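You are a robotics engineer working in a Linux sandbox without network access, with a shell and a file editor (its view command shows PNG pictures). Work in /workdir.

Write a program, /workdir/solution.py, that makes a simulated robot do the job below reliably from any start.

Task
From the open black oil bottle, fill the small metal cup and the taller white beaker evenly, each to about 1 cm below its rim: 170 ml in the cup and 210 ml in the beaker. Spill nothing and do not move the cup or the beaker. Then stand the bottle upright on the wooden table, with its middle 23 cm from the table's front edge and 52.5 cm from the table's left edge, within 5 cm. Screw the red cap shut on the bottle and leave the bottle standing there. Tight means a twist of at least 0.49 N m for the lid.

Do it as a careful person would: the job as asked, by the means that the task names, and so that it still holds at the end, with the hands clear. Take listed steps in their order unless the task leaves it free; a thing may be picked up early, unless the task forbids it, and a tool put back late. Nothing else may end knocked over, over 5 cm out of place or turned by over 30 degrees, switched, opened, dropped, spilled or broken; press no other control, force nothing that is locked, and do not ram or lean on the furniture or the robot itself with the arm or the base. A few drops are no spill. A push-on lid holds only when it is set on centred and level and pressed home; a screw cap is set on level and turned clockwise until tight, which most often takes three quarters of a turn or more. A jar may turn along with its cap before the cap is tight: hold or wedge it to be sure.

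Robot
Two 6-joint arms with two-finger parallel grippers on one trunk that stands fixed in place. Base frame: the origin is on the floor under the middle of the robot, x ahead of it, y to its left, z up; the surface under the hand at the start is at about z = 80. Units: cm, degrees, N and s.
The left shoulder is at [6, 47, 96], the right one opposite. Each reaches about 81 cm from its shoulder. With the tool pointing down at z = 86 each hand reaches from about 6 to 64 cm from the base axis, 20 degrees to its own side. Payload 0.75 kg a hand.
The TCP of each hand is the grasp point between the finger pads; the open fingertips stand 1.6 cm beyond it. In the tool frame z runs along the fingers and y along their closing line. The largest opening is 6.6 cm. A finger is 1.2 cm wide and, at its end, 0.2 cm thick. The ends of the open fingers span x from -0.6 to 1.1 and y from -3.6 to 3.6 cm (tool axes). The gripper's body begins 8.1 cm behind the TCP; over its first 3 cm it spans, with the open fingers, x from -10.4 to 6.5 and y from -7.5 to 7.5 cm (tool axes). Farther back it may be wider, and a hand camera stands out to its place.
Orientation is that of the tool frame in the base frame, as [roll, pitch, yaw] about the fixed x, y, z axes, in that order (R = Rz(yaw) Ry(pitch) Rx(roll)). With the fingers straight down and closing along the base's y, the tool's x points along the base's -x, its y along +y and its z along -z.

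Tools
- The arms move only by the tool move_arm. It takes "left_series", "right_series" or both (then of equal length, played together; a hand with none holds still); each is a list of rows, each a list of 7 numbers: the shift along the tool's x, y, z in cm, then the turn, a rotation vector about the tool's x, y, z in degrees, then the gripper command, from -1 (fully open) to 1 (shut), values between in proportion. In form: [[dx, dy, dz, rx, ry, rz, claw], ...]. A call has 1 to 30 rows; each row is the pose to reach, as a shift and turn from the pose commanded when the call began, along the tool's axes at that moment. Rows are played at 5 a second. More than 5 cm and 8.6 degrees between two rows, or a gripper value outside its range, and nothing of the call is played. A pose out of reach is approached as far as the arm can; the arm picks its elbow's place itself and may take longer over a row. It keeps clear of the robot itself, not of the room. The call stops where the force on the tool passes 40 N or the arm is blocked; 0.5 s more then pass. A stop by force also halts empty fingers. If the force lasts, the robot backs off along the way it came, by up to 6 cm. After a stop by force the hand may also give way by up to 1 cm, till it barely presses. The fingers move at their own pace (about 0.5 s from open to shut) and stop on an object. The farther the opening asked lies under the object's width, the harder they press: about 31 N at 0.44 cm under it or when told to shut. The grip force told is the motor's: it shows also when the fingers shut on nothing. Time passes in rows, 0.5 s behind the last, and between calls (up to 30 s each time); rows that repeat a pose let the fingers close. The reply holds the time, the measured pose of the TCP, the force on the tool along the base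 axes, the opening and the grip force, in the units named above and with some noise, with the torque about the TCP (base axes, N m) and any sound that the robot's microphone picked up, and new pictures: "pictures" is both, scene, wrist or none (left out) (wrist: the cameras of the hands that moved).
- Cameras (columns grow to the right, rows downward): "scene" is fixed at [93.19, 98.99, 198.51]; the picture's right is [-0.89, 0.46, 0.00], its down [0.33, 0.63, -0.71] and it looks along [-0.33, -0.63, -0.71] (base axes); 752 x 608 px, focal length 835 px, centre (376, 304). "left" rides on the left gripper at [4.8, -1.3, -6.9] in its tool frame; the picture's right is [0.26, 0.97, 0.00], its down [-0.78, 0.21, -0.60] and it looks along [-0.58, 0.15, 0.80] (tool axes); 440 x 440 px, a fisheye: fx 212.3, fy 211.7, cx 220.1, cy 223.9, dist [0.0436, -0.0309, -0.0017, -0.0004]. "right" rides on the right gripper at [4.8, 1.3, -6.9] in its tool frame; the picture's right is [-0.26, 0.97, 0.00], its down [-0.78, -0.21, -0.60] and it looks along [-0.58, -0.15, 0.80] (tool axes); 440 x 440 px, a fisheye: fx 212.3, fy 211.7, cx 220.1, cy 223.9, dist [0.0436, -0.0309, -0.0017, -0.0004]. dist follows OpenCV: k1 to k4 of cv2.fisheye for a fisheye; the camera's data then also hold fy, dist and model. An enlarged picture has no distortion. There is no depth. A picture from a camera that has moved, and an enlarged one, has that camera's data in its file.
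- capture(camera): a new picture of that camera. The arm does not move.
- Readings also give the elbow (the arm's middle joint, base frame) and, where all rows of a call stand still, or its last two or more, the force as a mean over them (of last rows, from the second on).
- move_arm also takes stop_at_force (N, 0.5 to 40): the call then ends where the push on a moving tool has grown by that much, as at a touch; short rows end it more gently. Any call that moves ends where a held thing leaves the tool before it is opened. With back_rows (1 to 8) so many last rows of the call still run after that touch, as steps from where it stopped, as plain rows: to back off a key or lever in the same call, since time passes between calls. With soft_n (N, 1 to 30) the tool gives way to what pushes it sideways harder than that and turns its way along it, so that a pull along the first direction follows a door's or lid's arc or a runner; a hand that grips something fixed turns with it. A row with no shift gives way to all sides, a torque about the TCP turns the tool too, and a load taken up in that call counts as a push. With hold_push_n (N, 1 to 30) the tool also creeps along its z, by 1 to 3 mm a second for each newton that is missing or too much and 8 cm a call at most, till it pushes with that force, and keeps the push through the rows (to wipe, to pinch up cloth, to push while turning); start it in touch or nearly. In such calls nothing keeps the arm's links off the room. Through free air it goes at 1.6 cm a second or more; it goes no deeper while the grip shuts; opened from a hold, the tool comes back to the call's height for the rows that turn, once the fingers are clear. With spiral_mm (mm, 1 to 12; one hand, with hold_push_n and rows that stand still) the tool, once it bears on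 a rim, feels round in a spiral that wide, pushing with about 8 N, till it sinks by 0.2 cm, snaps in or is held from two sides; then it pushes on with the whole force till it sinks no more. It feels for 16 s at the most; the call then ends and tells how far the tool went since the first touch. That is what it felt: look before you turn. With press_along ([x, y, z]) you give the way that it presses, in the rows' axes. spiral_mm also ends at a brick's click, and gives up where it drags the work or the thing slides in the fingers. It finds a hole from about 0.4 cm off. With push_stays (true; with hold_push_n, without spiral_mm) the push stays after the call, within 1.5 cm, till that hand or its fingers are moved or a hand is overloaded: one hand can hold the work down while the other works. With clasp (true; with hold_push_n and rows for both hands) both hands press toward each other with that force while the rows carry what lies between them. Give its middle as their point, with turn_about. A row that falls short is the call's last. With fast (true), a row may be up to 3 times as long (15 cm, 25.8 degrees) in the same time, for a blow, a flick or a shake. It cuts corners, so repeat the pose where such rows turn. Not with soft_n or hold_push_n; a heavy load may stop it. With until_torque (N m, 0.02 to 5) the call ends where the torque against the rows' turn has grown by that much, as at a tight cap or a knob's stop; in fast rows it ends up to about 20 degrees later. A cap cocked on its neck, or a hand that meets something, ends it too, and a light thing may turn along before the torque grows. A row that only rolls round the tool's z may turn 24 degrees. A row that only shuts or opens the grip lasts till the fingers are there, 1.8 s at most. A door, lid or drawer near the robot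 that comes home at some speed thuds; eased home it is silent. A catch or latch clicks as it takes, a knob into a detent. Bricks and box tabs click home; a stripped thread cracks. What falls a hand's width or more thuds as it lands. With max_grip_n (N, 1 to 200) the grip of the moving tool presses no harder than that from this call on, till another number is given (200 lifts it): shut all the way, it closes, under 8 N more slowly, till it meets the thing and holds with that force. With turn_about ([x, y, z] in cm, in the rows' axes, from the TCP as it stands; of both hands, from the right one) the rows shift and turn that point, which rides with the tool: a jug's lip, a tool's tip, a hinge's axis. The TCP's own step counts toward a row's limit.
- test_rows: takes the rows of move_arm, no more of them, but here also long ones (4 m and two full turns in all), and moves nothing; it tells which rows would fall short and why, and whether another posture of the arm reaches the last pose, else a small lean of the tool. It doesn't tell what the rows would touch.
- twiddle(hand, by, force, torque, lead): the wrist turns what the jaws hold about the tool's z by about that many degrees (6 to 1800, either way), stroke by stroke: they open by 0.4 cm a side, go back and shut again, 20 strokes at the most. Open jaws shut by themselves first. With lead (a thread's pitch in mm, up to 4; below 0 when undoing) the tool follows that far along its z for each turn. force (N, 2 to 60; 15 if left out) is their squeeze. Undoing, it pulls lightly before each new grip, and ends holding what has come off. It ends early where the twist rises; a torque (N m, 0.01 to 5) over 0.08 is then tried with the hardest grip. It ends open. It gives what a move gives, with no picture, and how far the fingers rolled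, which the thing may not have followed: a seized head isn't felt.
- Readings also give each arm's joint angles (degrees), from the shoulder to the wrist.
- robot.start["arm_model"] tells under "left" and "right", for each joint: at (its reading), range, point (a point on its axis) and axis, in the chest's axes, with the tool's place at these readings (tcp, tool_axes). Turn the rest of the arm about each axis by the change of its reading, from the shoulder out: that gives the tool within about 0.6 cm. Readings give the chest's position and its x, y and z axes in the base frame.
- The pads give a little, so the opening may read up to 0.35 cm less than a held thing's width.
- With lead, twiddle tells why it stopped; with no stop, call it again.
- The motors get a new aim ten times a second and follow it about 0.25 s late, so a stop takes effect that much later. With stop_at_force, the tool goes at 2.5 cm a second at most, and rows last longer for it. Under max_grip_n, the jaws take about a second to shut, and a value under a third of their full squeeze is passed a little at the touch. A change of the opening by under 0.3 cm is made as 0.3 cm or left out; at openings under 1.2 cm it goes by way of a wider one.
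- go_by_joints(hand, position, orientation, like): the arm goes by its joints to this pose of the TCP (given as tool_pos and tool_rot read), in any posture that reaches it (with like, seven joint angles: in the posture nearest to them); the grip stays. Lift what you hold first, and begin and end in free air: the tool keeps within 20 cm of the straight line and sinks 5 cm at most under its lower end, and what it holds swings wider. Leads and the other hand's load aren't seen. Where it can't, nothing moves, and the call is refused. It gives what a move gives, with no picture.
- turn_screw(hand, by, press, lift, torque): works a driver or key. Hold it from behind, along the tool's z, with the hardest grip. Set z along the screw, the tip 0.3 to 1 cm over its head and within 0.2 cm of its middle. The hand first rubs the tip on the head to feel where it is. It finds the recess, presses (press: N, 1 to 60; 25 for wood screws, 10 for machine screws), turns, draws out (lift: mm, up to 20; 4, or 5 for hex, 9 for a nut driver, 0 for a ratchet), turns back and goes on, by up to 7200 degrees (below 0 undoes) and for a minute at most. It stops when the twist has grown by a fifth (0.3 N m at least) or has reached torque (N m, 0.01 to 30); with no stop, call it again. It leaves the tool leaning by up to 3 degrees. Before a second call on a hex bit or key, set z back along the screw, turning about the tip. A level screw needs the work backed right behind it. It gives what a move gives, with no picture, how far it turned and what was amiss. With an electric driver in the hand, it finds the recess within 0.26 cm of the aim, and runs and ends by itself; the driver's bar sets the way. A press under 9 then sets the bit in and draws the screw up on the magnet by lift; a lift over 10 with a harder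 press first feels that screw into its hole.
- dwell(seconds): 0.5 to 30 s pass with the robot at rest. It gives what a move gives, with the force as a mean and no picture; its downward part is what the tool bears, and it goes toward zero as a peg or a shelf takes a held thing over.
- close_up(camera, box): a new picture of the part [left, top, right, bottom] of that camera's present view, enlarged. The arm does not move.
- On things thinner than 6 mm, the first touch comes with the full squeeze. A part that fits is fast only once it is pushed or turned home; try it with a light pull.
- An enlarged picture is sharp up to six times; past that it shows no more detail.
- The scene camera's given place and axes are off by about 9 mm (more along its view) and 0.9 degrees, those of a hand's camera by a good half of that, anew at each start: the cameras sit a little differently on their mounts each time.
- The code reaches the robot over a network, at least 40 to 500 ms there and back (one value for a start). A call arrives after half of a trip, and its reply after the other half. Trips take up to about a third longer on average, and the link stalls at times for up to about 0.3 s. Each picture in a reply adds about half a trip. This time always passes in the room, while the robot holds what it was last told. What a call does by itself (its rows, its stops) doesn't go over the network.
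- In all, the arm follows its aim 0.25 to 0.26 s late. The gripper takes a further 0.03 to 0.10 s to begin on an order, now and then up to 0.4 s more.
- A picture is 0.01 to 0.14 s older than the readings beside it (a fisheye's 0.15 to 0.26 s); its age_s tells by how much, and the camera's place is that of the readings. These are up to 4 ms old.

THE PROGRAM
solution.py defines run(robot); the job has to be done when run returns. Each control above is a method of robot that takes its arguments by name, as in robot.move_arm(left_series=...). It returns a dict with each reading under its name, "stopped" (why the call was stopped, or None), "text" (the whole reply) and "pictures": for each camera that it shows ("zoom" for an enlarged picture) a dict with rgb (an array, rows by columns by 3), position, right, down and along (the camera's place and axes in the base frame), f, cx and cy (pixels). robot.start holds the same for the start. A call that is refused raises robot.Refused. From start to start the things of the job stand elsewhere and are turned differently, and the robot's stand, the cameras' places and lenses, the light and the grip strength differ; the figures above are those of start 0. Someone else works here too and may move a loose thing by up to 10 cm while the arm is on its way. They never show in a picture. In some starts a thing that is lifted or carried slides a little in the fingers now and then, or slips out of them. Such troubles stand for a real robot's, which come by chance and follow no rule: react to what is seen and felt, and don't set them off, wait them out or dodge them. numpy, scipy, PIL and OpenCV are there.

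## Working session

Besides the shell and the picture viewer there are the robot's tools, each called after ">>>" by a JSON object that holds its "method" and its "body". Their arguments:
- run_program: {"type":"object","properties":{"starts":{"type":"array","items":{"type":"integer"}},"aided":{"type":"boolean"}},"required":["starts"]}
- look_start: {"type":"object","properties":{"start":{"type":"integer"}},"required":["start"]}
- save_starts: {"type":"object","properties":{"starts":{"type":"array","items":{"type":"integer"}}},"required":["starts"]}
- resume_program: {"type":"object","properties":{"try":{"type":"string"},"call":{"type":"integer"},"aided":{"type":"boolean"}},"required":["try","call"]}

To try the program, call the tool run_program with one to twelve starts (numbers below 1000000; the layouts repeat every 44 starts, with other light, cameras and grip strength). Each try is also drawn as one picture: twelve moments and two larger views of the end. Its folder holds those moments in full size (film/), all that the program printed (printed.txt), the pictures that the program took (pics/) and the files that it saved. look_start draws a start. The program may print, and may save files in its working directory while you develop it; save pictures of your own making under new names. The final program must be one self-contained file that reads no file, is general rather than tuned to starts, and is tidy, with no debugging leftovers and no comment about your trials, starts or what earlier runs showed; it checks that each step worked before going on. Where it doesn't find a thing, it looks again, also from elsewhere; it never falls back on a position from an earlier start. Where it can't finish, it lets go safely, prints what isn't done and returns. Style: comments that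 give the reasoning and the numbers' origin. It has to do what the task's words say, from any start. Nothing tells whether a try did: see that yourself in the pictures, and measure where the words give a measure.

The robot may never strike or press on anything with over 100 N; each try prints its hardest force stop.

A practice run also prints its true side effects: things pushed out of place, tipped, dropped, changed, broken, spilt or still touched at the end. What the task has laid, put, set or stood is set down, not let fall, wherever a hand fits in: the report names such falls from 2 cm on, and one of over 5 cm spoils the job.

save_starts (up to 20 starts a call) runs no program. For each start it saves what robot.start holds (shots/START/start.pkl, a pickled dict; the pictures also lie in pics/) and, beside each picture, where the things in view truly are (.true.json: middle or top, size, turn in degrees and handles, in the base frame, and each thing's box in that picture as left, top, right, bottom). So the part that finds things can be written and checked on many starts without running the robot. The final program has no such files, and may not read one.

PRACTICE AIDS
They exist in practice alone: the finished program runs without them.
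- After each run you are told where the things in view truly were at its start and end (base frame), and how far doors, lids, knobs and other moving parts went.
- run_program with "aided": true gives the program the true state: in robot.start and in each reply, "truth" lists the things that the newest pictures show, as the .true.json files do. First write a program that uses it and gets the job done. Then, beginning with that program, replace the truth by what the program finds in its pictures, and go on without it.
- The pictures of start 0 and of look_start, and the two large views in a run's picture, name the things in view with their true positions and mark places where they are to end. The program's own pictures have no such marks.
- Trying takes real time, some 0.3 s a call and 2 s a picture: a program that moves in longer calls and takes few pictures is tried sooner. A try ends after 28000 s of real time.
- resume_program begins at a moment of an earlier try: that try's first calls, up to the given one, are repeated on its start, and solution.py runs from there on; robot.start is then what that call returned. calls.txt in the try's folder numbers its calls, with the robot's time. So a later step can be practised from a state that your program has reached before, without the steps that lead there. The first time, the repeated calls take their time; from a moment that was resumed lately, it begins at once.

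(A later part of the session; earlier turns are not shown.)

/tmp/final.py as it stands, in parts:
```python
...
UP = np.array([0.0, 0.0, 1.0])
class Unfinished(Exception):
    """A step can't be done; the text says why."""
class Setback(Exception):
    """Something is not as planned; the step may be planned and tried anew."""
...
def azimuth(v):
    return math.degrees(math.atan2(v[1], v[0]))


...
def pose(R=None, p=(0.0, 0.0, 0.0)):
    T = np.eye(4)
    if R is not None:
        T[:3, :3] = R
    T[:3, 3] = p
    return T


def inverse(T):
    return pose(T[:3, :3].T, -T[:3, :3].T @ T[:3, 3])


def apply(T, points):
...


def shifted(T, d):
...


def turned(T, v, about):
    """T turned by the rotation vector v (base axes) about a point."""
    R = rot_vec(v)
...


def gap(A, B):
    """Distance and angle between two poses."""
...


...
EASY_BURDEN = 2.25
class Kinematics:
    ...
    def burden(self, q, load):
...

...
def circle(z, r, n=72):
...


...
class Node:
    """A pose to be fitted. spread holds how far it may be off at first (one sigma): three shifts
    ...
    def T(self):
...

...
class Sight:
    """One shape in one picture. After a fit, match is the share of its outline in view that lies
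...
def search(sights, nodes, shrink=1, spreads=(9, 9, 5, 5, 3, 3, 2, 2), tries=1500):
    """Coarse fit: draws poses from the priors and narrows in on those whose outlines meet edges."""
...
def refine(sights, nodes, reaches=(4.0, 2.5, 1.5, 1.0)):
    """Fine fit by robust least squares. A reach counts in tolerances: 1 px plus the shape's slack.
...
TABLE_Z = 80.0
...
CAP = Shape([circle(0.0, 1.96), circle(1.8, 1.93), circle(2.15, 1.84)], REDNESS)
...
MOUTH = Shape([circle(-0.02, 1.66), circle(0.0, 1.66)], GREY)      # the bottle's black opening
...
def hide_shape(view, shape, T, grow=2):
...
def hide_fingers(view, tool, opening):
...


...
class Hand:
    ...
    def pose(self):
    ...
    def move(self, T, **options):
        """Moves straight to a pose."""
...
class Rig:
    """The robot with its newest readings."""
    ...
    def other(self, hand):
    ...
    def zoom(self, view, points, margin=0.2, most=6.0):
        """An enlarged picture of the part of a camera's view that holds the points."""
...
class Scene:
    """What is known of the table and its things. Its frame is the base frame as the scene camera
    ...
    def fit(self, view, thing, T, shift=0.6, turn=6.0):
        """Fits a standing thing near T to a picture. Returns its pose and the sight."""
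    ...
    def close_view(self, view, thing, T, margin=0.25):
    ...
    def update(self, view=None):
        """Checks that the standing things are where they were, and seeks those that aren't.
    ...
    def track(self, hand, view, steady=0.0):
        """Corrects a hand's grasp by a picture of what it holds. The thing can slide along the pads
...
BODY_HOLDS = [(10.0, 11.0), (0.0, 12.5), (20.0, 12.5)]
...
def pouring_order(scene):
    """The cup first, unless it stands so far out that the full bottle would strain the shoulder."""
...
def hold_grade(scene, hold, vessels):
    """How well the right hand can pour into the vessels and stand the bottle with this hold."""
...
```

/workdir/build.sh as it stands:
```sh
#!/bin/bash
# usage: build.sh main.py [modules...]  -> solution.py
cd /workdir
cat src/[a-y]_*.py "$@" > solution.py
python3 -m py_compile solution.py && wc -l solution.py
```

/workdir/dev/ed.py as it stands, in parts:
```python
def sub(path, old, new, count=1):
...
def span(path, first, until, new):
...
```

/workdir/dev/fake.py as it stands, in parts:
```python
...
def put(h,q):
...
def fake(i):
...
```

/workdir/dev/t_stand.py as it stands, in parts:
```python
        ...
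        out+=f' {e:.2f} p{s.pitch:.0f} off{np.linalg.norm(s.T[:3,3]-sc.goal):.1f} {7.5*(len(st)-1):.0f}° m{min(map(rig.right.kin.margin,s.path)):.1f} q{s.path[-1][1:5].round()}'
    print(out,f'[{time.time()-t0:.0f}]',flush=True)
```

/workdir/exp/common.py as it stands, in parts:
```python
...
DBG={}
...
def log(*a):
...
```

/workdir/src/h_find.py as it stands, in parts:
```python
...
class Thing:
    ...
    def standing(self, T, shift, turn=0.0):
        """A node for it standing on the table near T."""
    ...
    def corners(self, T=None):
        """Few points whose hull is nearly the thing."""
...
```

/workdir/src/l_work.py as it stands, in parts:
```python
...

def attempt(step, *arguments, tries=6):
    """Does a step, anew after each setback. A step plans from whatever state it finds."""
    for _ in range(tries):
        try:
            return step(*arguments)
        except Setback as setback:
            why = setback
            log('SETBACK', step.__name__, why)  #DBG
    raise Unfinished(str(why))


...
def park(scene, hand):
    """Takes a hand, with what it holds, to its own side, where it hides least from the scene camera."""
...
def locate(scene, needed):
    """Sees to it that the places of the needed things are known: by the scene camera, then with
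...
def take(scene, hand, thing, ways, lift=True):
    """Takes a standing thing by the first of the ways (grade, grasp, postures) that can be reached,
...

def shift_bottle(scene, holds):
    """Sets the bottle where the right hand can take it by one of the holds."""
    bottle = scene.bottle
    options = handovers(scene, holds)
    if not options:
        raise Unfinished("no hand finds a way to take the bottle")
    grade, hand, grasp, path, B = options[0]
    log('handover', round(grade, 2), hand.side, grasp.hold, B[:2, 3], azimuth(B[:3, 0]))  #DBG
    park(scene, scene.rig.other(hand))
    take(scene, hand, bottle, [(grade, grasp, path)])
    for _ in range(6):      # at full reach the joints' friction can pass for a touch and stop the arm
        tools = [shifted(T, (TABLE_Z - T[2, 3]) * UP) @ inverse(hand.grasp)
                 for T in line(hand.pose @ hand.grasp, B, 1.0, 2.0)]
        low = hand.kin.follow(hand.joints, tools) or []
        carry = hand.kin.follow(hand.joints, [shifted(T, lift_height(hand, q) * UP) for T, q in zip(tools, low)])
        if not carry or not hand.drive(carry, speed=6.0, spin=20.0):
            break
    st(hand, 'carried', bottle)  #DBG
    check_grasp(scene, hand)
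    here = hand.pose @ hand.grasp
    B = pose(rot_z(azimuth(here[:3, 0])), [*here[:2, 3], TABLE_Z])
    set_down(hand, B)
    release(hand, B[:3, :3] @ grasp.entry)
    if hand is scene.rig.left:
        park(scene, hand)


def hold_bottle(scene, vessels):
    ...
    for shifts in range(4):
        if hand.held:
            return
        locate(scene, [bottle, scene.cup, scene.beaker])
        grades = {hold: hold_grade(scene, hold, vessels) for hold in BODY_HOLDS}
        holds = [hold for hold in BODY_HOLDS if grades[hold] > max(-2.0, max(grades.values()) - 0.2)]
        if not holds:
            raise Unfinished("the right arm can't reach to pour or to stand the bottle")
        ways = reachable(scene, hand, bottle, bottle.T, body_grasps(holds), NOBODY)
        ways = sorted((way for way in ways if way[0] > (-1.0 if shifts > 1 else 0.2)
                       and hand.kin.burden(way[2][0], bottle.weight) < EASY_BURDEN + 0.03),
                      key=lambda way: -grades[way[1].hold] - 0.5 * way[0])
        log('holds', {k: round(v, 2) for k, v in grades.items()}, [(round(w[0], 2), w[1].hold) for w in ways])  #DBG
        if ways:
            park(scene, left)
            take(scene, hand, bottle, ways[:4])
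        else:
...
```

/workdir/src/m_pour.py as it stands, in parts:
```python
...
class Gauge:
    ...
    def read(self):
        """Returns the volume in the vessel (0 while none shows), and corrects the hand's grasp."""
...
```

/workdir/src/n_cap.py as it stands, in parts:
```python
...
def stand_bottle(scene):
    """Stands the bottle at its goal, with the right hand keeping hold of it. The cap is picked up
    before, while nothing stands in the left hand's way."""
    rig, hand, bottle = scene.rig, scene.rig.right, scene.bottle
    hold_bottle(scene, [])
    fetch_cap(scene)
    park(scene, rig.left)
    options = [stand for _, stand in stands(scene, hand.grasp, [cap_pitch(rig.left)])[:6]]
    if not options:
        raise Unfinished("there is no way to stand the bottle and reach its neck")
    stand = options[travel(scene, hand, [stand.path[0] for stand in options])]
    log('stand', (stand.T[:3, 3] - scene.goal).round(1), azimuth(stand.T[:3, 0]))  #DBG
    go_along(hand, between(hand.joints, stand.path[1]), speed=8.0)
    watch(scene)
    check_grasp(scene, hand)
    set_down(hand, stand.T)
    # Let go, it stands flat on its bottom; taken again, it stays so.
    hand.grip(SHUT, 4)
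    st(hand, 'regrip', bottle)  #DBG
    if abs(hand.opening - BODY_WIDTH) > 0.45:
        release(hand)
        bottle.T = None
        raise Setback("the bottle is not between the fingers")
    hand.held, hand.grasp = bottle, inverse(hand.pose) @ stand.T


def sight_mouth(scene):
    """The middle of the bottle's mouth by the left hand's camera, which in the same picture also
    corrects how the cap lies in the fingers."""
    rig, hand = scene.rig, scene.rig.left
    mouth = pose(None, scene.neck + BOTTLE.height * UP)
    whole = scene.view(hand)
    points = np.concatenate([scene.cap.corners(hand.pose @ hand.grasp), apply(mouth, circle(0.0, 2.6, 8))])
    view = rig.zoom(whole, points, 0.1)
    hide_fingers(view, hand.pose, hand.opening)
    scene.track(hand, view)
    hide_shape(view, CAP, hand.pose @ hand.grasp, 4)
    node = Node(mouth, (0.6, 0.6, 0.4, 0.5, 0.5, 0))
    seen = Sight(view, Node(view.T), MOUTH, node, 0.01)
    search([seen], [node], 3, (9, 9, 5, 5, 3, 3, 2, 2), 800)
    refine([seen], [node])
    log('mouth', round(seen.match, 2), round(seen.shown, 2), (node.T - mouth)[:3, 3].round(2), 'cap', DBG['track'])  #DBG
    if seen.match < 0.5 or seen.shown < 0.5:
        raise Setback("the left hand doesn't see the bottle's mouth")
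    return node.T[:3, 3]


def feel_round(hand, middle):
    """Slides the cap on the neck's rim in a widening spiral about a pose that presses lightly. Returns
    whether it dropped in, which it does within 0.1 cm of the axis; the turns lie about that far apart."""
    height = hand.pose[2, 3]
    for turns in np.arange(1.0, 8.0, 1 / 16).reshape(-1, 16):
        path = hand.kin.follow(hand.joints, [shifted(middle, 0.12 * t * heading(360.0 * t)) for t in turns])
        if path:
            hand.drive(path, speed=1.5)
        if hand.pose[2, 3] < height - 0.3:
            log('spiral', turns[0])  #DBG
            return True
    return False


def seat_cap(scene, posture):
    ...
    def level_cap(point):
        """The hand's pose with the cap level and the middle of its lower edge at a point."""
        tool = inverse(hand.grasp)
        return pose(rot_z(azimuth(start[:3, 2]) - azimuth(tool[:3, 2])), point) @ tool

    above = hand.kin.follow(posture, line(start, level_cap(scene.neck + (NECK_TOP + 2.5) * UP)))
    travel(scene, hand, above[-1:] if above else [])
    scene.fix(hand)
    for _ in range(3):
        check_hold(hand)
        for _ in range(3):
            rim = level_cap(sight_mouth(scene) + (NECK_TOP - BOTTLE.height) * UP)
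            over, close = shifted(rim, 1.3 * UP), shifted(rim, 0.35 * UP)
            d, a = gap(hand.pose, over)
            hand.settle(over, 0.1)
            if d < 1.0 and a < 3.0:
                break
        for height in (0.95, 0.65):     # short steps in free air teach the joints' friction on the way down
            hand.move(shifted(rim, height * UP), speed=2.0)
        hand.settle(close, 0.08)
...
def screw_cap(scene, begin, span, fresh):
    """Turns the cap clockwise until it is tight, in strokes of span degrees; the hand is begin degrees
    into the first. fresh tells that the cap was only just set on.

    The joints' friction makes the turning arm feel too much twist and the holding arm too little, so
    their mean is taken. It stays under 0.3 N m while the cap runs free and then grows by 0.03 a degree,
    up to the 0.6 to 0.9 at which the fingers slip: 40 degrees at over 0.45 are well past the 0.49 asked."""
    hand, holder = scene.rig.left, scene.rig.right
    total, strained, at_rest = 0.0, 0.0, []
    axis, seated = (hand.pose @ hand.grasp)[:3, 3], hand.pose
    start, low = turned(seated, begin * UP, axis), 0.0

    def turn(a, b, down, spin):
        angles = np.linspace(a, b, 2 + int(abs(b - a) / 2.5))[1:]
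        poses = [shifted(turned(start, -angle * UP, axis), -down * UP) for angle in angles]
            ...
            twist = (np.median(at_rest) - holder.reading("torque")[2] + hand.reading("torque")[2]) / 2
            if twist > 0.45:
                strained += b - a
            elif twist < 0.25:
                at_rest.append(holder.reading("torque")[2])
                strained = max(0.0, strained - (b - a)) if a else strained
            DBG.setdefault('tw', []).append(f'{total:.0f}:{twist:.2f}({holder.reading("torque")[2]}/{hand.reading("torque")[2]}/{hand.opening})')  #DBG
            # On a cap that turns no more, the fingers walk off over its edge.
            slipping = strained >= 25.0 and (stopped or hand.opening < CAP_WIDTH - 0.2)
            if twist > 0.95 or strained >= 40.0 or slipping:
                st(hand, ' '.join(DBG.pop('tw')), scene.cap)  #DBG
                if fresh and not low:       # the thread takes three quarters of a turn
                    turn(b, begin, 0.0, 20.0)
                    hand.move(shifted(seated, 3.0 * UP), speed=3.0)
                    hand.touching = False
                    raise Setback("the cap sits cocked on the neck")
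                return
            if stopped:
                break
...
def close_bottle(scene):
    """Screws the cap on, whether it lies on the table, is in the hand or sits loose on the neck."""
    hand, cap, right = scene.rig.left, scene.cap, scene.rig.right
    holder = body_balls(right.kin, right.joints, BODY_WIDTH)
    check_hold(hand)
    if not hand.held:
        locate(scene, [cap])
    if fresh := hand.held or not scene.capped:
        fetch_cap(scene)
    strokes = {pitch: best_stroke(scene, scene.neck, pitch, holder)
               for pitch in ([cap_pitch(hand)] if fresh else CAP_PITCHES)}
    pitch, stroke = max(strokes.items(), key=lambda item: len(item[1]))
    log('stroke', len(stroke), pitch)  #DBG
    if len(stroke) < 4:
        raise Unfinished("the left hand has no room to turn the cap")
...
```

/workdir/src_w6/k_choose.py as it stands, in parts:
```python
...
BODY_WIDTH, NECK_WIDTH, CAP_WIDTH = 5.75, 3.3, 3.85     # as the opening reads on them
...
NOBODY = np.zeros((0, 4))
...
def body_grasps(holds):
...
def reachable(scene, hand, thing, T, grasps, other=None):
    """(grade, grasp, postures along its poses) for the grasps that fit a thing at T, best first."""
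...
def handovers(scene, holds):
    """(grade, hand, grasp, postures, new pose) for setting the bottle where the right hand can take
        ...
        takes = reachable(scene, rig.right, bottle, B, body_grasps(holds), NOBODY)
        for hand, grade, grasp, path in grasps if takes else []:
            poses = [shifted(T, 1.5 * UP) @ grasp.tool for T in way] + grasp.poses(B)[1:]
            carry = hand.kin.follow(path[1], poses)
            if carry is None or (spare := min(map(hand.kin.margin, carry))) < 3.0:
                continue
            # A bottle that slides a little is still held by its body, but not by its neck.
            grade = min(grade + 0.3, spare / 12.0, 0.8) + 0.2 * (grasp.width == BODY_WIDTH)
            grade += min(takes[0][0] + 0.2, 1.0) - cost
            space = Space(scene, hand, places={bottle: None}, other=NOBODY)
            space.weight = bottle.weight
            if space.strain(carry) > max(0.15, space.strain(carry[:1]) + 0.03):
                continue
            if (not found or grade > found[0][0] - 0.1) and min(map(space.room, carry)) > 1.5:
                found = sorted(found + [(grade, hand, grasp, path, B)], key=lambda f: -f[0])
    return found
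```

```bash
cd /workdir && cat > /tmp/e7.py <<'EOF'
exec(open('/workdir/dev/ed.py').read())
sub('l_work.py','def attempt(step, *arguments, tries=6):','def attempt(step, *arguments, tries=8):')
sub('l_work.py','''        for _ in range(3):
            if hand.move(shifted(at, height * UP), speed=3.0) or hand.pose[2, 3] > at[2, 3] + height - 0.7:
                break
''','''        for _ in range(5):      # near its limit the shoulder lifts slowly, and its effort may stop the arm
            hand.move(shifted(at, height * UP), speed=3.0)
            if hand.pose[2, 3] > at[2, 3] + height - 0.7:
                break
''')
span('l_work.py','def shift_bottle(scene, holds):','''    park(scene, scene.rig.other(hand))''','''def shift_bottle(scene, grade, hand, grasp, path, B):
    """Takes the bottle by a grasp and sets it at the pose B."""
    bottle = scene.bottle
    log('handover', round(grade, 2), hand.side, grasp.hold, B[:2, 3], azimuth(B[:3, 0]))  #DBG
''')
span('l_work.py','''        ways = reachable(scene, hand, bottle, bottle.T, body_grasps(holds), NOBODY)''','''    if not hand.held:
        raise Unfinished("the right hand finds no way''','''        ways = sorted(reachable(scene, hand, bottle, bottle.T, body_grasps(holds), NOBODY),
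                      key=lambda way: -grades[way[1].hold] - 0.5 * way[0])
        overloads = [hand.kin.burden(path[0], bottle.weight) - EASY_BURDEN for _, _, path in ways]
        easy = [way for way, over in zip(ways, overloads) if way[0] > 0.2 and over < 0.0]
        ways = easy or [way for way, over in zip(ways, overloads) if over < 0.03]
        log('holds', {k: round(v, 2) for k, v in grades.items()}, len(easy), [(round(w[0], 2), w[1].hold) for w in ways], np.round(overloads, 2))  #DBG
        if not (easy or ways and shifts > 1):
            locate(scene, [thing for thing in scene.things if thing is not left.held])
            if options := handovers(scene, holds):
                shift_bottle(scene, *options[0])
                continue
        if ways:
            park(scene, left)
            take(scene, hand, bottle, ways[:4])
''')
sub('k_choose.py','''            grade += min(takes[0][0] + 0.2, 1.0) - cost
''','''            grade += min(takes[0][0] + 0.2, 1.0) - cost
            # The bottle's filling is known to some 70 g only, which is 0.07 of burden.
            grade -= 4.0 * max(0.0, rig.right.kin.burden(takes[0][2][0], bottle.weight) + 0.07 - EASY_BURDEN)
''')
sub('n_cap.py','''    hand.held, hand.grasp = bottle, inverse(hand.pose) @ stand.T
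''','''    T, seen = scene.fit(scene.close_view(scene.view(), bottle, stand.T), bottle, stand.T, 0.6, 2.5)
    log('stood', round(seen.match, 2), round(seen.shown, 2), (T - stand.T)[:2, 3].round(2), round(gap(T, stand.T)[1], 1))  #DBG
    if seen.match > 0.6 and seen.shown > 0.25:
        bottle.T = T
    hand.held, hand.grasp = bottle, inverse(hand.pose) @ bottle.T
''')
span('n_cap.py','''    points = np.concatenate([scene.cap.corners(''','''def feel_round(''','''    points = np.concatenate([scene.cap.corners(hand.pose @ hand.grasp), apply(mouth, circle(0.0, 2.6, 8))])
    view = rig.zoom(whole, points, 0.1)
    hide_fingers(view, hand.pose, hand.opening)
    scene.track(hand, view)
    hide_shape(view, CAP, hand.pose @ hand.grasp, 4)
    for spread, shrink in ((0.6, 3), (1.2, 6)):
        node = Node(mouth, (spread, spread, 0.4, 0.5, 0.5, 0))
        seen = Sight(view, Node(view.T), MOUTH, node, 0.01)
        search([seen], [node], shrink, (9, 9, 5, 5, 3, 3, 2, 2), 800)
        refine([seen], [node])
        log('mouth', round(seen.match, 2), round(seen.shown, 2), (node.T - mouth)[:3, 3].round(2), 'cap', DBG['track'])  #DBG
        if seen.match > 0.6 and seen.shown > 0.5:
            return node.T[:3, 3]
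    raise Setback("the left hand doesn't see the bottle's mouth")


''')
sub('n_cap.py','''    up to the 0.6 to 0.9 at which the fingers slip: 40 degrees at over 0.45 are well past the 0.49 asked."""''',
'''    up to the 0.6 to 1.0 at which the fingers slip. A single reading may be 0.15 off, so to be well past
    the 0.49 asked the cap is turned until the twist passes 0.8, or the fingers have long been slipping."""''')
sub('n_cap.py','''            slipping = strained >= 25.0 and (stopped or hand.opening < CAP_WIDTH - 0.2)
            if twist > 0.95 or strained >= 40.0 or slipping:
''','''            ended = strained >= 25.0 and (twist > 0.8 or stopped or hand.opening < CAP_WIDTH - 0.2)
            if ended or twist > 0.95 or strained >= 70.0:
''')
EOF
python3 /tmp/e7.py; ./build.sh exp/common.py src/z_run.py; grep -h "mouth" runs/03[679]*/log.txt | awk '{print $4}' | sort -n | head -12 | tr '\n' ' '; sed -n '/^def hold_bottle/,/^# ----/p' src/l_work.py; cat dev/t_plan*.py 2>/dev/null | head -40; ls dev
```

```text
2602 solution.py
close_bottle 0.38 0.82 0.82 0.86 0.91 0.93 0.93 0.93 0.94 0.95 0.95 def hold_bottle(scene, vessels):
    """Gets the bottle into the right hand, by a hold that serves for these vessels and for standing it."""
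    left, hand, bottle = scene.rig.left, scene.rig.right, scene.bottle
    for carrier in scene.rig.hands:
        check_hold(carrier)
        if carrier.held is bottle:
            slid, swung = gap(inverse(carrier.taken), inverse(carrier.grasp))
            if carrier is left or abs(carrier.width - BODY_WIDTH) > 0.45 or slid > 2.5 or swung > 15.0:
                put_down(scene, carrier, bottle.place)
    for shifts in range(4):
        if hand.held:
            return
        locate(scene, [bottle, scene.cup, scene.beaker])
        grades = {hold: hold_grade(scene, hold, vessels) for hold in BODY_HOLDS}
        holds = [hold for hold in BODY_HOLDS if grades[hold] > max(-2.0, max(grades.values()) - 0.2)]
        if not holds:
            raise Unfinished("the right arm can't reach to pour or to stand the bottle")
        ways = sorted(reachable(scene, hand, bottle, bottle.T, body_grasps(holds), NOBODY),
                      key=lambda way: -grades[way[1].hold] - 0.5 * way[0])
        overloads = [hand.kin.burden(path[0], bottle.weight) - EASY_BURDEN for _, _, path in ways]
        easy = [way for way, over in zip(ways, overloads) if way[0] > 0.2 and over < 0.0]
        ways = easy or [way for way, over in zip(ways, overloads) if over < 0.03]
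        log('holds', {k: round(v, 2) for k, v in grades.items()}, len(easy), [(round(w[0], 2), w[1].hold) for w in ways], np.round(overloads, 2))  #DBG
        if not (easy or ways and shifts > 1):
            locate(scene, [thing for thing in scene.things if thing is not left.held])
            if options := handovers(scene, holds):
                shift_bottle(scene, *options[0])
                continue
        if ways:
            park(scene, left)
            take(scene, hand, bottle, ways[:4])
    if not hand.held:
        raise Unfinished("the right hand finds no way to take the bottle")


exec(open('/workdir/dev/fake.py').read())
import warnings;warnings.simplefilter('ignore')
PARK=np.array([-10,-35,115,0,90,0.])
for i in eval(sys.argv[1]):
    rig,sc=fake(i);t0=time.time();put(rig.left,PARK);out=f'{i:2d}'
    g=[hold_grade(sc,h,[sc.cup,sc.beaker]) for h in BODY_HOLDS]
    w=[(reachable(sc,rig.right,sc.bottle,sc.bottle.T,body_grasps([h])) or [(-9,)])[0][0] for h in BODY_HOLDS]
    print(out,np.array(g),np.array(w),f'[{time.time()-t0:.1f}]',flush=True)
beaker.pkl
bottle.pkl
bundle.py
camerr.py
ck.py
cols.py
cup.pkl
ed.py
fake.py
fing.py
fitfinger.py
fitshape.py
fittable.py
hidden.pkl
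hidden.py
hidden2.py
lag.py
last.py
lay.py
lib.py
lid.pkl
lint.py
mont.py
pics.py
plat.py
probe.py
prof.py
t_cap.py
t_cap2.py
t_ck.py
t_dbg.py
t_find.py
t_force.py
t_level.py
t_lift.py
t_lost.py
t_park.py
t_plan.py
t_posts.py
t_pour.py
t_range.py
t_seen.py
t_stand.py
t_step.py
t_stroke.py
t_wrist.py
walls.py
```

```bash
cd /workdir && cat > dev/t_hand.py <<'EOF'
exec(open('/workdir/dev/fake.py').read())
import warnings;warnings.simplefilter('ignore')
DBG={}
def log(*a): pass
PARK=np.array([-5,-14,86,0,88,0.])
for i in eval(sys.argv[1]):
    rig,sc=fake(i);t0=time.time();put(rig.left,PARK);hand=rig.right;bottle=sc.bottle
    if any(t.T is None for t in sc.things[:3]): print(i,'incomplete'); continue
    vessels=pouring_order(sc)
    grades = {hold: hold_grade(sc, hold, vessels) for hold in BODY_HOLDS}
    holds = [hold for hold in BODY_HOLDS if grades[hold] > max(-2.0, max(grades.values()) - 0.2)]
    out=f'{i:2d} g {max(grades.values()):.2f}'
    for shifts in range(4):
        ways = sorted(reachable(sc, hand, bottle, bottle.T, body_grasps(holds), NOBODY), key=lambda way: -grades[way[1].hold] - 0.5 * way[0])
        overloads = [hand.kin.burden(path[0], bottle.weight) - EASY_BURDEN for _, _, path in ways]
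        easy = [way for way, over in zip(ways, overloads) if way[0] > 0.2 and over < 0.0]
        ways = easy or [way for way, over in zip(ways, overloads) if over < 0.03]
        if not (easy or ways and shifts > 1):
            if options := handovers(sc, holds):
                g,h,gr,path,B=options[0]
                out+=f' | shift {h.side[0]} {gr.hold} g {g:.2f} by {gap(B,bottle.T)[0]:.0f}/{gap(B,bottle.T)[1]:.0f} b {h.kin.burden(path[0],0.6):.2f}'; bottle.T=B
                continue
        out+=f' | take {ways[0][0]:.2f} b {hand.kin.burden(ways[0][2][0],0.6):.2f}' if ways else ' | NONE'
        break
    print(out,f'[{time.time()-t0:.0f}]',flush=True)
EOF
(python3 dev/t_hand.py "range(0,22)" > /tmp/h1.txt 2>&1 &  python3 dev/t_hand.py "range(22,44)" > /tmp/h2.txt 2>&1; wait); cat /tmp/h1.txt /tmp/h2.txt
```

```text
 0 g 1.00 | take 0.90 b 1.99 [5]
 1 g 1.00 | shift l (50.0, 20.7) g 1.41 by 7/35 b 2.22 | take 0.87 b 2.19 [6]
 2 g 0.92 | shift l (30.0, 20.7) g 1.22 by 18/26 b 2.33 | take 0.89 b 2.09 [5]
 3 g 1.00 | take 0.86 b 1.82 [4]
 4 g 0.19 | shift l (10.0, 11.0) g 1.25 by 22/39 b 2.26 | take 0.88 b 2.12 [4]
 5 g 1.00 | shift l (10.0, 11.0) g 1.79 by 5/17 b 2.23 | take 0.87 b 1.26 [5]
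 6 g 0.96 | shift l (10.0, 11.0) g 1.73 by 7/19 b 2.05 | take 0.84 b 2.18 [4]
 7 g 1.00 | shift l (10.0, 11.0) g 1.60 by 5/55 b 1.48 | take 0.82 b 1.92 [3]
 8 g 1.00 | shift l (50.0, 20.7) g 1.44 by 10/6 b 1.33 | take 0.84 b 2.20 [6]
 9 g 1.00 | take 0.70 b 1.90 [4]
10 g 1.00 | shift l (10.0, 11.0) g 1.72 by 7/21 b 1.37 | take 0.85 b 2.12 [5]
11 g 1.00 | take 0.88 b 1.41 [4]
12 g 1.00 | take 0.87 b 1.09 [4]
13 g 1.00 | shift r (50.0, 20.7) g 1.58 by 7/8 b 1.21 | take 0.87 b 1.02 [5]
14 g 1.00 | shift l (10.0, 11.0) g 1.80 by 7/4 b 1.90 | take 0.82 b 2.17 [4]
15 g 1.00 | shift r (30.0, 20.7) g 1.47 by 5/31 b 2.28 | take 0.76 b 2.15 [6]
16 g 1.00 | shift r (30.0, 20.7) g 1.49 by 5/14 b 2.20 | take 0.82 b 2.21 [6]
17 g 1.00 | take 0.87 b 1.72 [4]
18 g 1.00 | take 0.90 b 1.78 [5]
19 g 1.00 | take 0.81 b 1.67 [4]
20 g 0.64 | shift l (30.0, 20.7) g 1.10 by 14/15 b 2.40 | take 0.83 b 2.10 [4]
21 g 1.00 | shift l (10.0, 11.0) g 1.29 by 20/42 b 2.00 | take 0.91 b 2.09 [5]
22 g 1.00 | shift l (10.0, 11.0) g 1.52 by 16/16 b 1.52 | take 0.82 b 2.07 [5]
23 g 1.00 | take 0.90 b 1.69 [4]
24 g 1.00 | take 0.91 b 2.04 [5]
25 g 1.00 | take 0.88 b 1.92 [5]
26 g 1.00 | shift l (10.0, 11.0) g 1.75 by 7/4 b 2.05 | take 0.83 b 2.19 [5]
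27 g 0.46 | shift l (30.0, 20.7) g 1.01 by 18/4 b 2.44 | take 0.83 b 2.16 [4]
28 g 0.50 | shift l (10.0, 11.0) g 1.65 by 7/24 b 1.50 | take 0.75 b 2.09 [5]
29 g 1.00 | shift l (10.0, 11.0) g 1.88 by 0/25 b 2.09 | take 0.87 b 1.81 [5]
30 g 0.89 | take 0.71 b 1.14 [9]
31 g 1.00 | take 0.75 b 1.63 [4]
32 g -0.02 | take 0.83 b 1.76 [3]
33 g 1.00 | take 0.88 b 1.53 [4]
34 g 1.00 | take 0.87 b 2.17 [4]
35 g 1.00 | shift l (10.0, 11.0) g 1.78 by 5/19 b 1.46 | take 0.85 b 2.16 [5]
36 g 1.00 | take 0.82 b 2.21 [5]
37 g 0.67 | shift r (10.0, 11.0) g 1.77 by 5/6 b 2.27 | take 0.84 b 2.15 [4]
38 g 1.00 | take 0.90 b 2.03 [5]
39 g 0.44 | take 0.82 b 2.04 [3]
40 g 1.00 | take 0.86 b 1.31 [5]
41 g 1.00 | shift l (10.0, 11.0) g 1.84 by 5/5 b 2.00 | take 0.88 b 2.18 [4]
42 g 1.00 | shift l (10.0, 11.0) g 1.55 by 7/43 b 2.03 | take 0.87 b 1.65 [5]
43 g 0.75 | shift l (30.0, 20.7) g 1.07 by 20/12 b 2.34 | take 0.86 b 2.05 [5]
```

```bash
cd /workdir && cat > exp/trouble.py <<'EOF'
# test-only: emulated troubles, chosen by layout
def drop(side, name, low, high, when=lambda sc: True):
    def f(sc, call):
        h = getattr(sc.rig, side)
        if call == 'move_arm' and h.held and h.held.name == name and when(sc) and not h.touching:
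            T = h.pose @ h.grasp
            if low < T[2, 3] - TABLE_Z < high and T[2, 2] > 0.99 and all(np.linalg.norm((t.place - T[:3, 3])[:2]) > 9.5 for t in sc.standing() if t.shape.height > 3):
                log('TROUBLE drop', name, T[:3, 3].round(1))
                sc.rig.last.update(sc.rig.robot.move_arm(**{side + '_series': [[0.0] * 6 + [-1.0]] * 4 + [[0.0] * 6 + [1.0]] * 5}))
                return True
    return f
def move(name, side, dist, d, turn=0.0, when=lambda sc: True):
    def f(sc, call):
        t, h = getattr(sc, name), getattr(sc.rig, side)
        if call == 'move_arm' and t in sc.standing() and when(sc) and np.linalg.norm((h.pose[:3, 3] - t.place)[:2]) < dist and h.pose[2, 3] < 112:
            log('TROUBLE move', name)
            t.T = shifted(turned(t.T, turn * UP, t.place), d)
            return True
    return f
def blind(name):
    def f(sc, call):
        old = Scene.find
        def find(self, view, thing):
            return False if thing.name == name and view.camera == 'scene' and not self.cap_tried and self.beaker.filled + self.cup.filled < (1000 if name == 'cap' else 1) else old(self, view, thing)
        Scene.find = find
        return True
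    return f
TROUBLES = {
    (26.6, 0.9): [drop('right', 'bottle', 1.0, 13), drop('left', 'cap', 1.0, 6)],            # 9
    (35.8, 11.3): [drop('right', 'bottle', 0.8, 6)],                                          # 16 neck handover
    (37.9, 15.2): [drop('left', 'bottle', 0.8, 6), move('cap', 'left', 25, [5.0, 4.0, 0])],   # 10
    (27.7, 1.3): [move('bottle', 'right', 30, [4.0, 5.0, 0], 20), move('cup', 'right', 25, [3.0, 5.0, 0], when=lambda s: s.rig.right.held),
                  drop('right', 'bottle', 3, 13, when=lambda s: s.cup.filled > 100 and s.beaker.filled > 100)],   # 17
    (25.5, -6.5): [blind('cap')],                                                             # 19
    (28.1, -5.6): [blind('bottle')],                                                          # 33
    (33.0, -5.4): [blind('cup')],                                                             # 23
}
_call3 = Rig.call
def _troubled(self, name, **a):
    r = _call3(self, name, **a)
    if 'pending' not in DBG:
        b = [t for t in self.robot.start['truth'] if t['name'].endswith('bottle')]
        DBG['pending'] = list(TROUBLES.get(tuple(b[0]['centre'][:2]), [])) if b else []
        log('troubles', len(DBG['pending']))
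    for f in DBG['pending']:
        if DBG.get('scene') and f(DBG['scene'], name):
            DBG['pending'].remove(f)
            break
    return r
Rig.call = _troubled
EOF
./build.sh exp/common.py exp/trouble.py src/z_run.py
```

```text
2652 solution.py
```

>>> {"method": "run_program", "body": {"starts": [537,544,538,545,547,561,551], "aided": true}}

```text
start 537: the program ran to its end; ended at 511 s after 346 calls; force stops 0; side effects: none; picture: runs/040_start537/film.png
truly, at the start (base frame, cm): motor oil bottle middle [26.6, 0.9, 91.1], turned 134.0 degrees; oil cup middle [54.9, -1.2, 83.8], turned -71.0 degrees; coolant beaker middle [36.1, -18.9, 84.5], turned 131.0 degrees; lid middle [23.8, 13.0, 81.1], turned 90.0 degrees
truly, at the end (base frame, cm): motor oil bottle middle [42.8, 2.6, 91.1], turned 97.0 degrees; oil cup middle [54.9, -1.2, 83.8], turned -71.0 degrees; coolant beaker middle [36.1, -18.9, 84.5], turned 131.0 degrees; long wooden table top [50.0, 2.5, 80.0], turned 90.0 degrees
cup depth 0.89 V 169 (match 0.96 seen 1.00) beaker depth 1.28 V 209 (match 0.98 seen 0.99)
Cup and beaker are filled, and the bottle stands at its place with the cap tight.

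start 544: the program ran to its end; ended at 558 s after 310 calls; force stops 0; side effects: none; picture: runs/040_start544/film.png
truly, at the start (base frame, cm): motor oil bottle middle [35.8, 11.3, 91.1], turned -45.0 degrees; oil cup middle [53.7, -11.5, 83.8], turned -151.0 degrees; coolant beaker middle [29.4, -2.8, 84.5], turned -56.0 degrees; long wooden table top [50.0, 12.5, 80.0], turned 90.0 degrees; lid middle [23.7, 23.0, 81.1], turned 90.0 degrees
truly, at the end (base frame, cm): motor oil bottle middle [43.4, 12.2, 91.1], turned -100.0 degrees; oil cup middle [53.7, -11.5, 83.8], turned -151.0 degrees; coolant beaker middle [29.4, -2.8, 84.5], turned -56.0 degrees; long wooden table top [50.0, 12.5, 80.0], turned 90.0 degrees; lid middle [43.4, 12.2, 101.5], turned -39.0 degrees
cup depth 0.95 V 167 (match 0.95 seen 1.00) beaker depth 0.98 V 219 (match 1.00 seen 1.00)
Cup and beaker are filled, and the bottle stands at its place with the cap tight.

start 538: the program ran to its end; ended at 500 s after 359 calls; force stops 0; side effects: none; picture: runs/040_start538/film.png
truly, at the start (base frame, cm): motor oil bottle middle [37.9, 15.2, 91.1], turned -64.0 degrees; oil cup middle [45.2, 0.5, 83.8], turned -171.0 degrees; coolant beaker middle [37.2, -19.2, 84.5], turned 179.0 degrees; long wooden table top [50.0, 12.5, 80.0], turned 90.0 degrees; lid middle [24.1, 23.0, 81.1], turned 90.0 degrees
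truly, at the end (base frame, cm): motor oil bottle middle [43.3, 12.6, 91.1], turned -105.0 degrees; oil cup middle [45.2, 0.5, 83.8], turned -171.0 degrees; coolant beaker middle [37.2, -19.2, 84.5], turned 179.0 degrees; long wooden table top [50.0, 12.5, 80.0], turned 90.0 degrees; lid middle [43.3, 12.6, 101.6], turned -97.0 degrees
cup depth 0.92 V 168 (match 0.88 seen 0.98) beaker depth 1.28 V 209 (match 1.00 seen 0.94)
Cup and beaker are filled, and the bottle stands at its place with the cap tight.

start 545: the program ran to its end; ended at 507 s after 347 calls; force stops 0; side effects: none; picture: runs/040_start545/film.png
truly, at the start (base frame, cm): motor oil bottle middle [27.7, 1.3, 91.1], turned -148.0 degrees; oil cup middle [50.9, -18.5, 83.8], turned 81.0 degrees; coolant beaker middle [33.0, -17.6, 84.5], turned -174.0 degrees; long wooden table top [50.0, 7.5, 80.0], turned 90.0 degrees; lid middle [25.6, 18.0, 81.1], turned 90.0 degrees
truly, at the end (base frame, cm): motor oil bottle middle [42.9, 6.5, 91.1], turned -98.0 degrees; oil cup middle [50.9, -18.5, 83.8], turned 81.0 degrees; coolant beaker middle [33.0, -17.6, 84.5], turned -174.0 degrees; long wooden table top [50.0, 7.5, 80.0], turned 90.0 degrees
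cup depth 0.95 V 167 (match 0.94 seen 0.98) beaker depth 1.16 V 213 (match 1.00 seen 0.96)
Cup and beaker are filled, and the bottle stands at its place with the cap tight.

start 547: the program ran to its end; ended at 472 s after 311 calls; force stops 0; side effects: none; picture: runs/040_start547/film.png
truly, at the start (base frame, cm): motor oil bottle middle [25.5, -6.5, 91.1], turned 171.0 degrees; oil cup middle [57.3, -25.5, 83.8], turned -89.0 degrees; coolant beaker middle [39.3, -21.7, 84.5], turned -10.0 degrees; long wooden table top [50.0, 12.5, 80.0], turned 90.0 degrees; lid middle [29.0, 3.7, 81.1], turned 90.0 degrees
truly, at the end (base frame, cm): motor oil bottle middle [42.9, 11.9, 91.1], turned -96.0 degrees; oil cup middle [57.3, -25.5, 83.8], turned -89.0 degrees; coolant beaker middle [39.3, -21.7, 84.5], turned -10.0 degrees; long wooden table top [50.0, 12.5, 80.0], turned 90.0 degrees; lid middle [42.9, 11.9, 101.6], turned -100.0 degrees
cup depth 1.01 V 165 (match 0.97 seen 0.91) beaker depth 1.10 V 215 (match 0.99 seen 0.90)
Cup and beaker are filled, and the bottle stands at its place with the cap tight.

start 561: the program ran to its end; ended at 463 s after 306 calls; force stops 0; side effects: none; picture: runs/040_start561/film.png
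truly, at the start (base frame, cm): motor oil bottle middle [28.1, -5.6, 91.1], turned 18.0 degrees; oil cup middle [56.5, -18.0, 83.8], turned -179.0 degrees; coolant beaker middle [41.3, -18.3, 84.5], turned 84.0 degrees; long wooden table top [50.0, 7.5, 80.0], turned 90.0 degrees; lid middle [29.0, 12.5, 81.1], turned 90.0 degrees
truly, at the end (base frame, cm): motor oil bottle middle [42.8, 7.5, 91.1], turned 103.0 degrees; oil cup middle [56.5, -18.0, 83.8], turned -179.0 degrees; coolant beaker middle [41.3, -18.3, 84.5], turned 84.0 degrees; long wooden table top [50.0, 7.5, 80.0], turned 90.0 degrees; lid middle [42.8, 7.5, 101.5], turned -92.0 degrees
cup depth 0.95 V 167 (match 0.93 seen 0.97) beaker depth 1.19 V 212 (match 0.97 seen 0.96)
Cup and beaker are filled, and the bottle stands at its place with the cap tight.

start 551: the program ran to its end; ended at 338 s after 268 calls; force stops 0; side effects: none; picture: runs/040_start551/film.png
truly, at the start (base frame, cm): motor oil bottle middle [33.0, -5.4, 91.1], turned -175.0 degrees; oil cup middle [48.1, -3.3, 83.8], turned 98.0 degrees; coolant beaker middle [53.8, -18.7, 84.5], turned -96.0 degrees; long wooden table top [50.0, 7.5, 80.0], turned 90.0 degrees; lid middle [29.0, 8.7, 81.1], turned 90.0 degrees
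truly, at the end (base frame, cm): motor oil bottle middle [43.0, 7.4, 91.1], turned -98.0 degrees; oil cup middle [48.1, -3.3, 83.8], turned 98.0 degrees; coolant beaker middle [53.8, -18.7, 84.5], turned -96.0 degrees; long wooden table top [50.0, 7.5, 80.0], turned 90.0 degrees
cup depth 1.10 V 162 (match 0.97 seen 1.00) beaker depth 1.07 V 216 (match 0.98 seen 0.98)
Not done: the left hand can't both take the cap and screw it on; the job ended there.
Not done: the cap is not seen on the bottle.
```

```bash
cd /workdir; for d in runs/040_*; do echo == $d; grep -h "TEXT\|SETB\|TRUTH\|spiral\|rise\|TROUB\|troubles\|stood \|UNFIN" $d/log.txt | grep -v saved | cut -c1-170; grep -h "^\[[0-9 ]*\] [0-9]*:" $d/log.txt | tail -2 | sed 's/([^)]*)//g' | cut -c1-150; done; tail -22 runs/040_start551/log.txt | cut -c1-220
```

```text
== runs/040_start537
[1 1] troubles 2
[28 44] TROUBLE drop bottle [26.2  0.6 81.6]
[30 50]    TEXT move_arm stopped in row 9 (right hand): the held thing left the tool; the commanded pose is now the measured one []
[33 52]    TRUTH moved bottle [35.9, 3.0, 91.3] [35.3, 2.5, 91.1] 128.0 0 [array([ 37.,   2., 104.]), array([ 39.,  49., 117.])]
[33 52] SETBACK fill the bottle slipped out of the fingers
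[34 52] rise 2
[236 302] TROUBLE drop cap [23.1 13.1 81.9]
[238 307] SETBACK stand_bottle the cap slipped out of the fingers
[277 379] stood 0.92 0.5 [-0.23  0.53] 0.5
[323 472] 195:-0.02 210:-0.07 225:-0.16 240:0.10 255:0.19 270:0.73 l tcp [ 42.52   3.12 102.45] op 3.78 33.1 [42.9, 2.9, 101.6] -35.0 1 True 
[327 482] 285:0.80 l tcp [ 42.37   3.21 102.55] op 3.78 33.0 [42.9, 3.1, 101.6] -39.0 1 True 
== runs/040_start538
[1 1] troubles 2
[19 19] TROUBLE move cap
[21 19] SETBACK fill the cap is not where it was
[40 51] TROUBLE drop bottle [38.8 15.8 81.7]
[285 358] stood 0.75 0.64 [-0.03  0.22] 3.9
[335 456] 195:0.03 210:-0.04 225:-0.03 240:0.07 l tcp [ 44.86  13.77 102.44] op 3.81 28.3 [43.3, 12.6, 101.6] -70.0 1 True 
[341 470] 255:0.39 270:0.83 285:1.09 l tcp [ 45.16  13.97 102.37] op 3.76 27.9 [43.7, 12.5, 101.6] -99.0 1 True 
== runs/040_start544
[1 1] troubles 1
[33 65] TROUBLE drop bottle [35.2 10.4 81.7]
[43 85]    TRUTH moved bottle [35.5, 5.4, 91.4] [35.5, 6.1, 91.1] -55.0 0 [array([ 35.,   3., 104.]), array([ 39.,  49., 117.])]
[240 399] stood 1.0 0.03 [0.28 0.21] 0.5
[287 506] 179:-0.03 192:-0.16 206:-0.14 220:-0.10 234:0.01 248:0.17 l tcp [ 42.6   11.68 102.32] op 3.79 33.2 [43.2, 12.5, 101.6] -12.0 1 True 
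[293 524] 261:0.35 275:0.80 289:0.80 l tcp [ 42.78  11.89 102.3 ] op 3.83 33.4 [43.5, 12.4, 101.6] -40.0 1 True 
== runs/040_start545
[1 1] troubles 3
[18 26] TROUBLE move bottle
[25 33] SETBACK fill the right hand doesn't see the bottle where it was
[39 59] TROUBLE move cup
[59 95] SETBACK fill the cup is not to be seen under the bottle
[242 314] TROUBLE drop bottle [42.8  6.3 90.8]
[244 319] SETBACK stand_bottle the bottle slipped out of the fingers
[277 363] stood 0.83 0.78 [ 0.1  -0.23] 1.4
[324 462] 195:-0.11 210:0.07 225:0.14 240:-0.14 255:0.40 270:0.76 l tcp [ 42.77   6.19 102.63] op 3.76 31.4 [42.9, 6.7, 101.6] -69.0 0 True 
[329 476] 285:0.67 300:0.83 l tcp [ 42.74   6.35 102.48] op 3.79 31.9 [42.8, 7.0, 101.6] -78.0 1 True 
== runs/040_start547
[1 1] troubles 1
[240 330] stood 0.83 0.73 [-0.16 -0.58] 0.9
[286 422] 165:0.07 180:0.16 195:-0.02 210:-0.01 225:0.15 l tcp [ 42.51  12.84 102.49] op 3.84 32.7 [42.7, 12.0, 101.6] -59.0 1 True 
[293 441] 240:-0.03 255:0.36 270:0.83 285:0.81 l tcp [ 42.83  13.13 102.52] op 3.77 31.2 [43.1, 11.9, 101.6] -101.0 1 True 
== runs/040_start551
[1 1] troubles 1
[246 304] stood 0.78 0.75 [-0.4  -0.09] 2.3
[248 311]    TEXT move_arm stopped in row 18 (left hand): the held thing left the tool; the commanded pose is now the measured one ['heard: thud']
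[251 314] SETBACK close_bottle the cap slipped out of the fingers
[254 314] UNFINISHED the left hand can't both take the cap and screw it on
== runs/040_start561
[1 1] troubles 1
[236 316] stood 0.91 0.84 [ 0.08 -0.01] 0.4
[285 419] 195:0.08 210:-0.08 225:-0.03 240:0.09 255:0.35 270:0.70 l tcp [ 42.76   8.17 102.38] op 3.8 33.3 [43.1, 7.6, 101.6] -88.0 1 True 
[289 430] 285:0.86 l tcp [ 42.59   8.2  102.47] op 3.77 32.5 [43.1, 7.7, 101.6] -93.0 1 True 
[210 249] travel left 0 18 [  39.   19.  106.   42.   57. -106.]
[218 260] sight cap 1.0 1.0 [ 0.06 -0.03] 0.0
[221 267] at l tcp [28.26  8.86 82.4 ] op 6.59 0.1 [29.0, 8.7, 81.1] 90.0 0 False 
[222 268] shut l tcp [28.28  8.89 82.36] op 3.84 29.1 [29.1, 8.7, 81.1] 90.0 0 False 
[223 271] lifted l tcp [28.23  9.01 84.18] op 3.84 29.1 [29.0, 8.8, 83.0] 90.0 0 True 
[223 271] travel left 0 20 [ -5. -14.  86.   0.  73.   0.]
[226 280] travel right 0 11 [  45.   29.   77. -103.  -36.   91.]
[232 288] stand [0. 0. 0.] 82.5
[236 291] track 0.76 0.74 [ 0.5 -0.4  0.5  1.7]
[241 301] down 0.54 r tcp [41.59  6.5  94.44] op 5.71 29.1 [42.7, 7.2, 91.3] -97.0 2 True 
[244 304] regrip r tcp [41.6  6.5 94.5] op 5.71 28.5 [42.8, 7.5, 91.2] -97.0 1 False 
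[246 304] stood 0.78 0.75 [-0.4  -0.09] 2.3
[247 306] saved stood 247
[247 306] stroke 13 55.18740253236629
[247 306] travel left 0 23 [ 51.  14.  75. -13.  57.  23.]
[248 311]    TEXT move_arm stopped in row 18 (left hand): the held thing left the tool; the commanded pose is now the measured one ['heard: thud']
[251 314] SETBACK close_bottle the cap slipped out of the fingers
[254 314] UNFINISHED the left hand can't both take the cap and screw it on
[254 314] travel left 0 17 [ -5. -14.  86.   0.  88.   0.]
[259 327] travel right 0 27 [ -5. -14.  86.   0.  88.   0.]
[268 337] MEASURE cup depth 1.10 V 162 (match 0.97 seen 1.00) beaker depth 1.07 V 216 (match 0.98 seen 0.98)
[268 337] END ["the left hand can't both take the cap and screw it on; the job ended there", 'the cap is not seen on the bottle']
```

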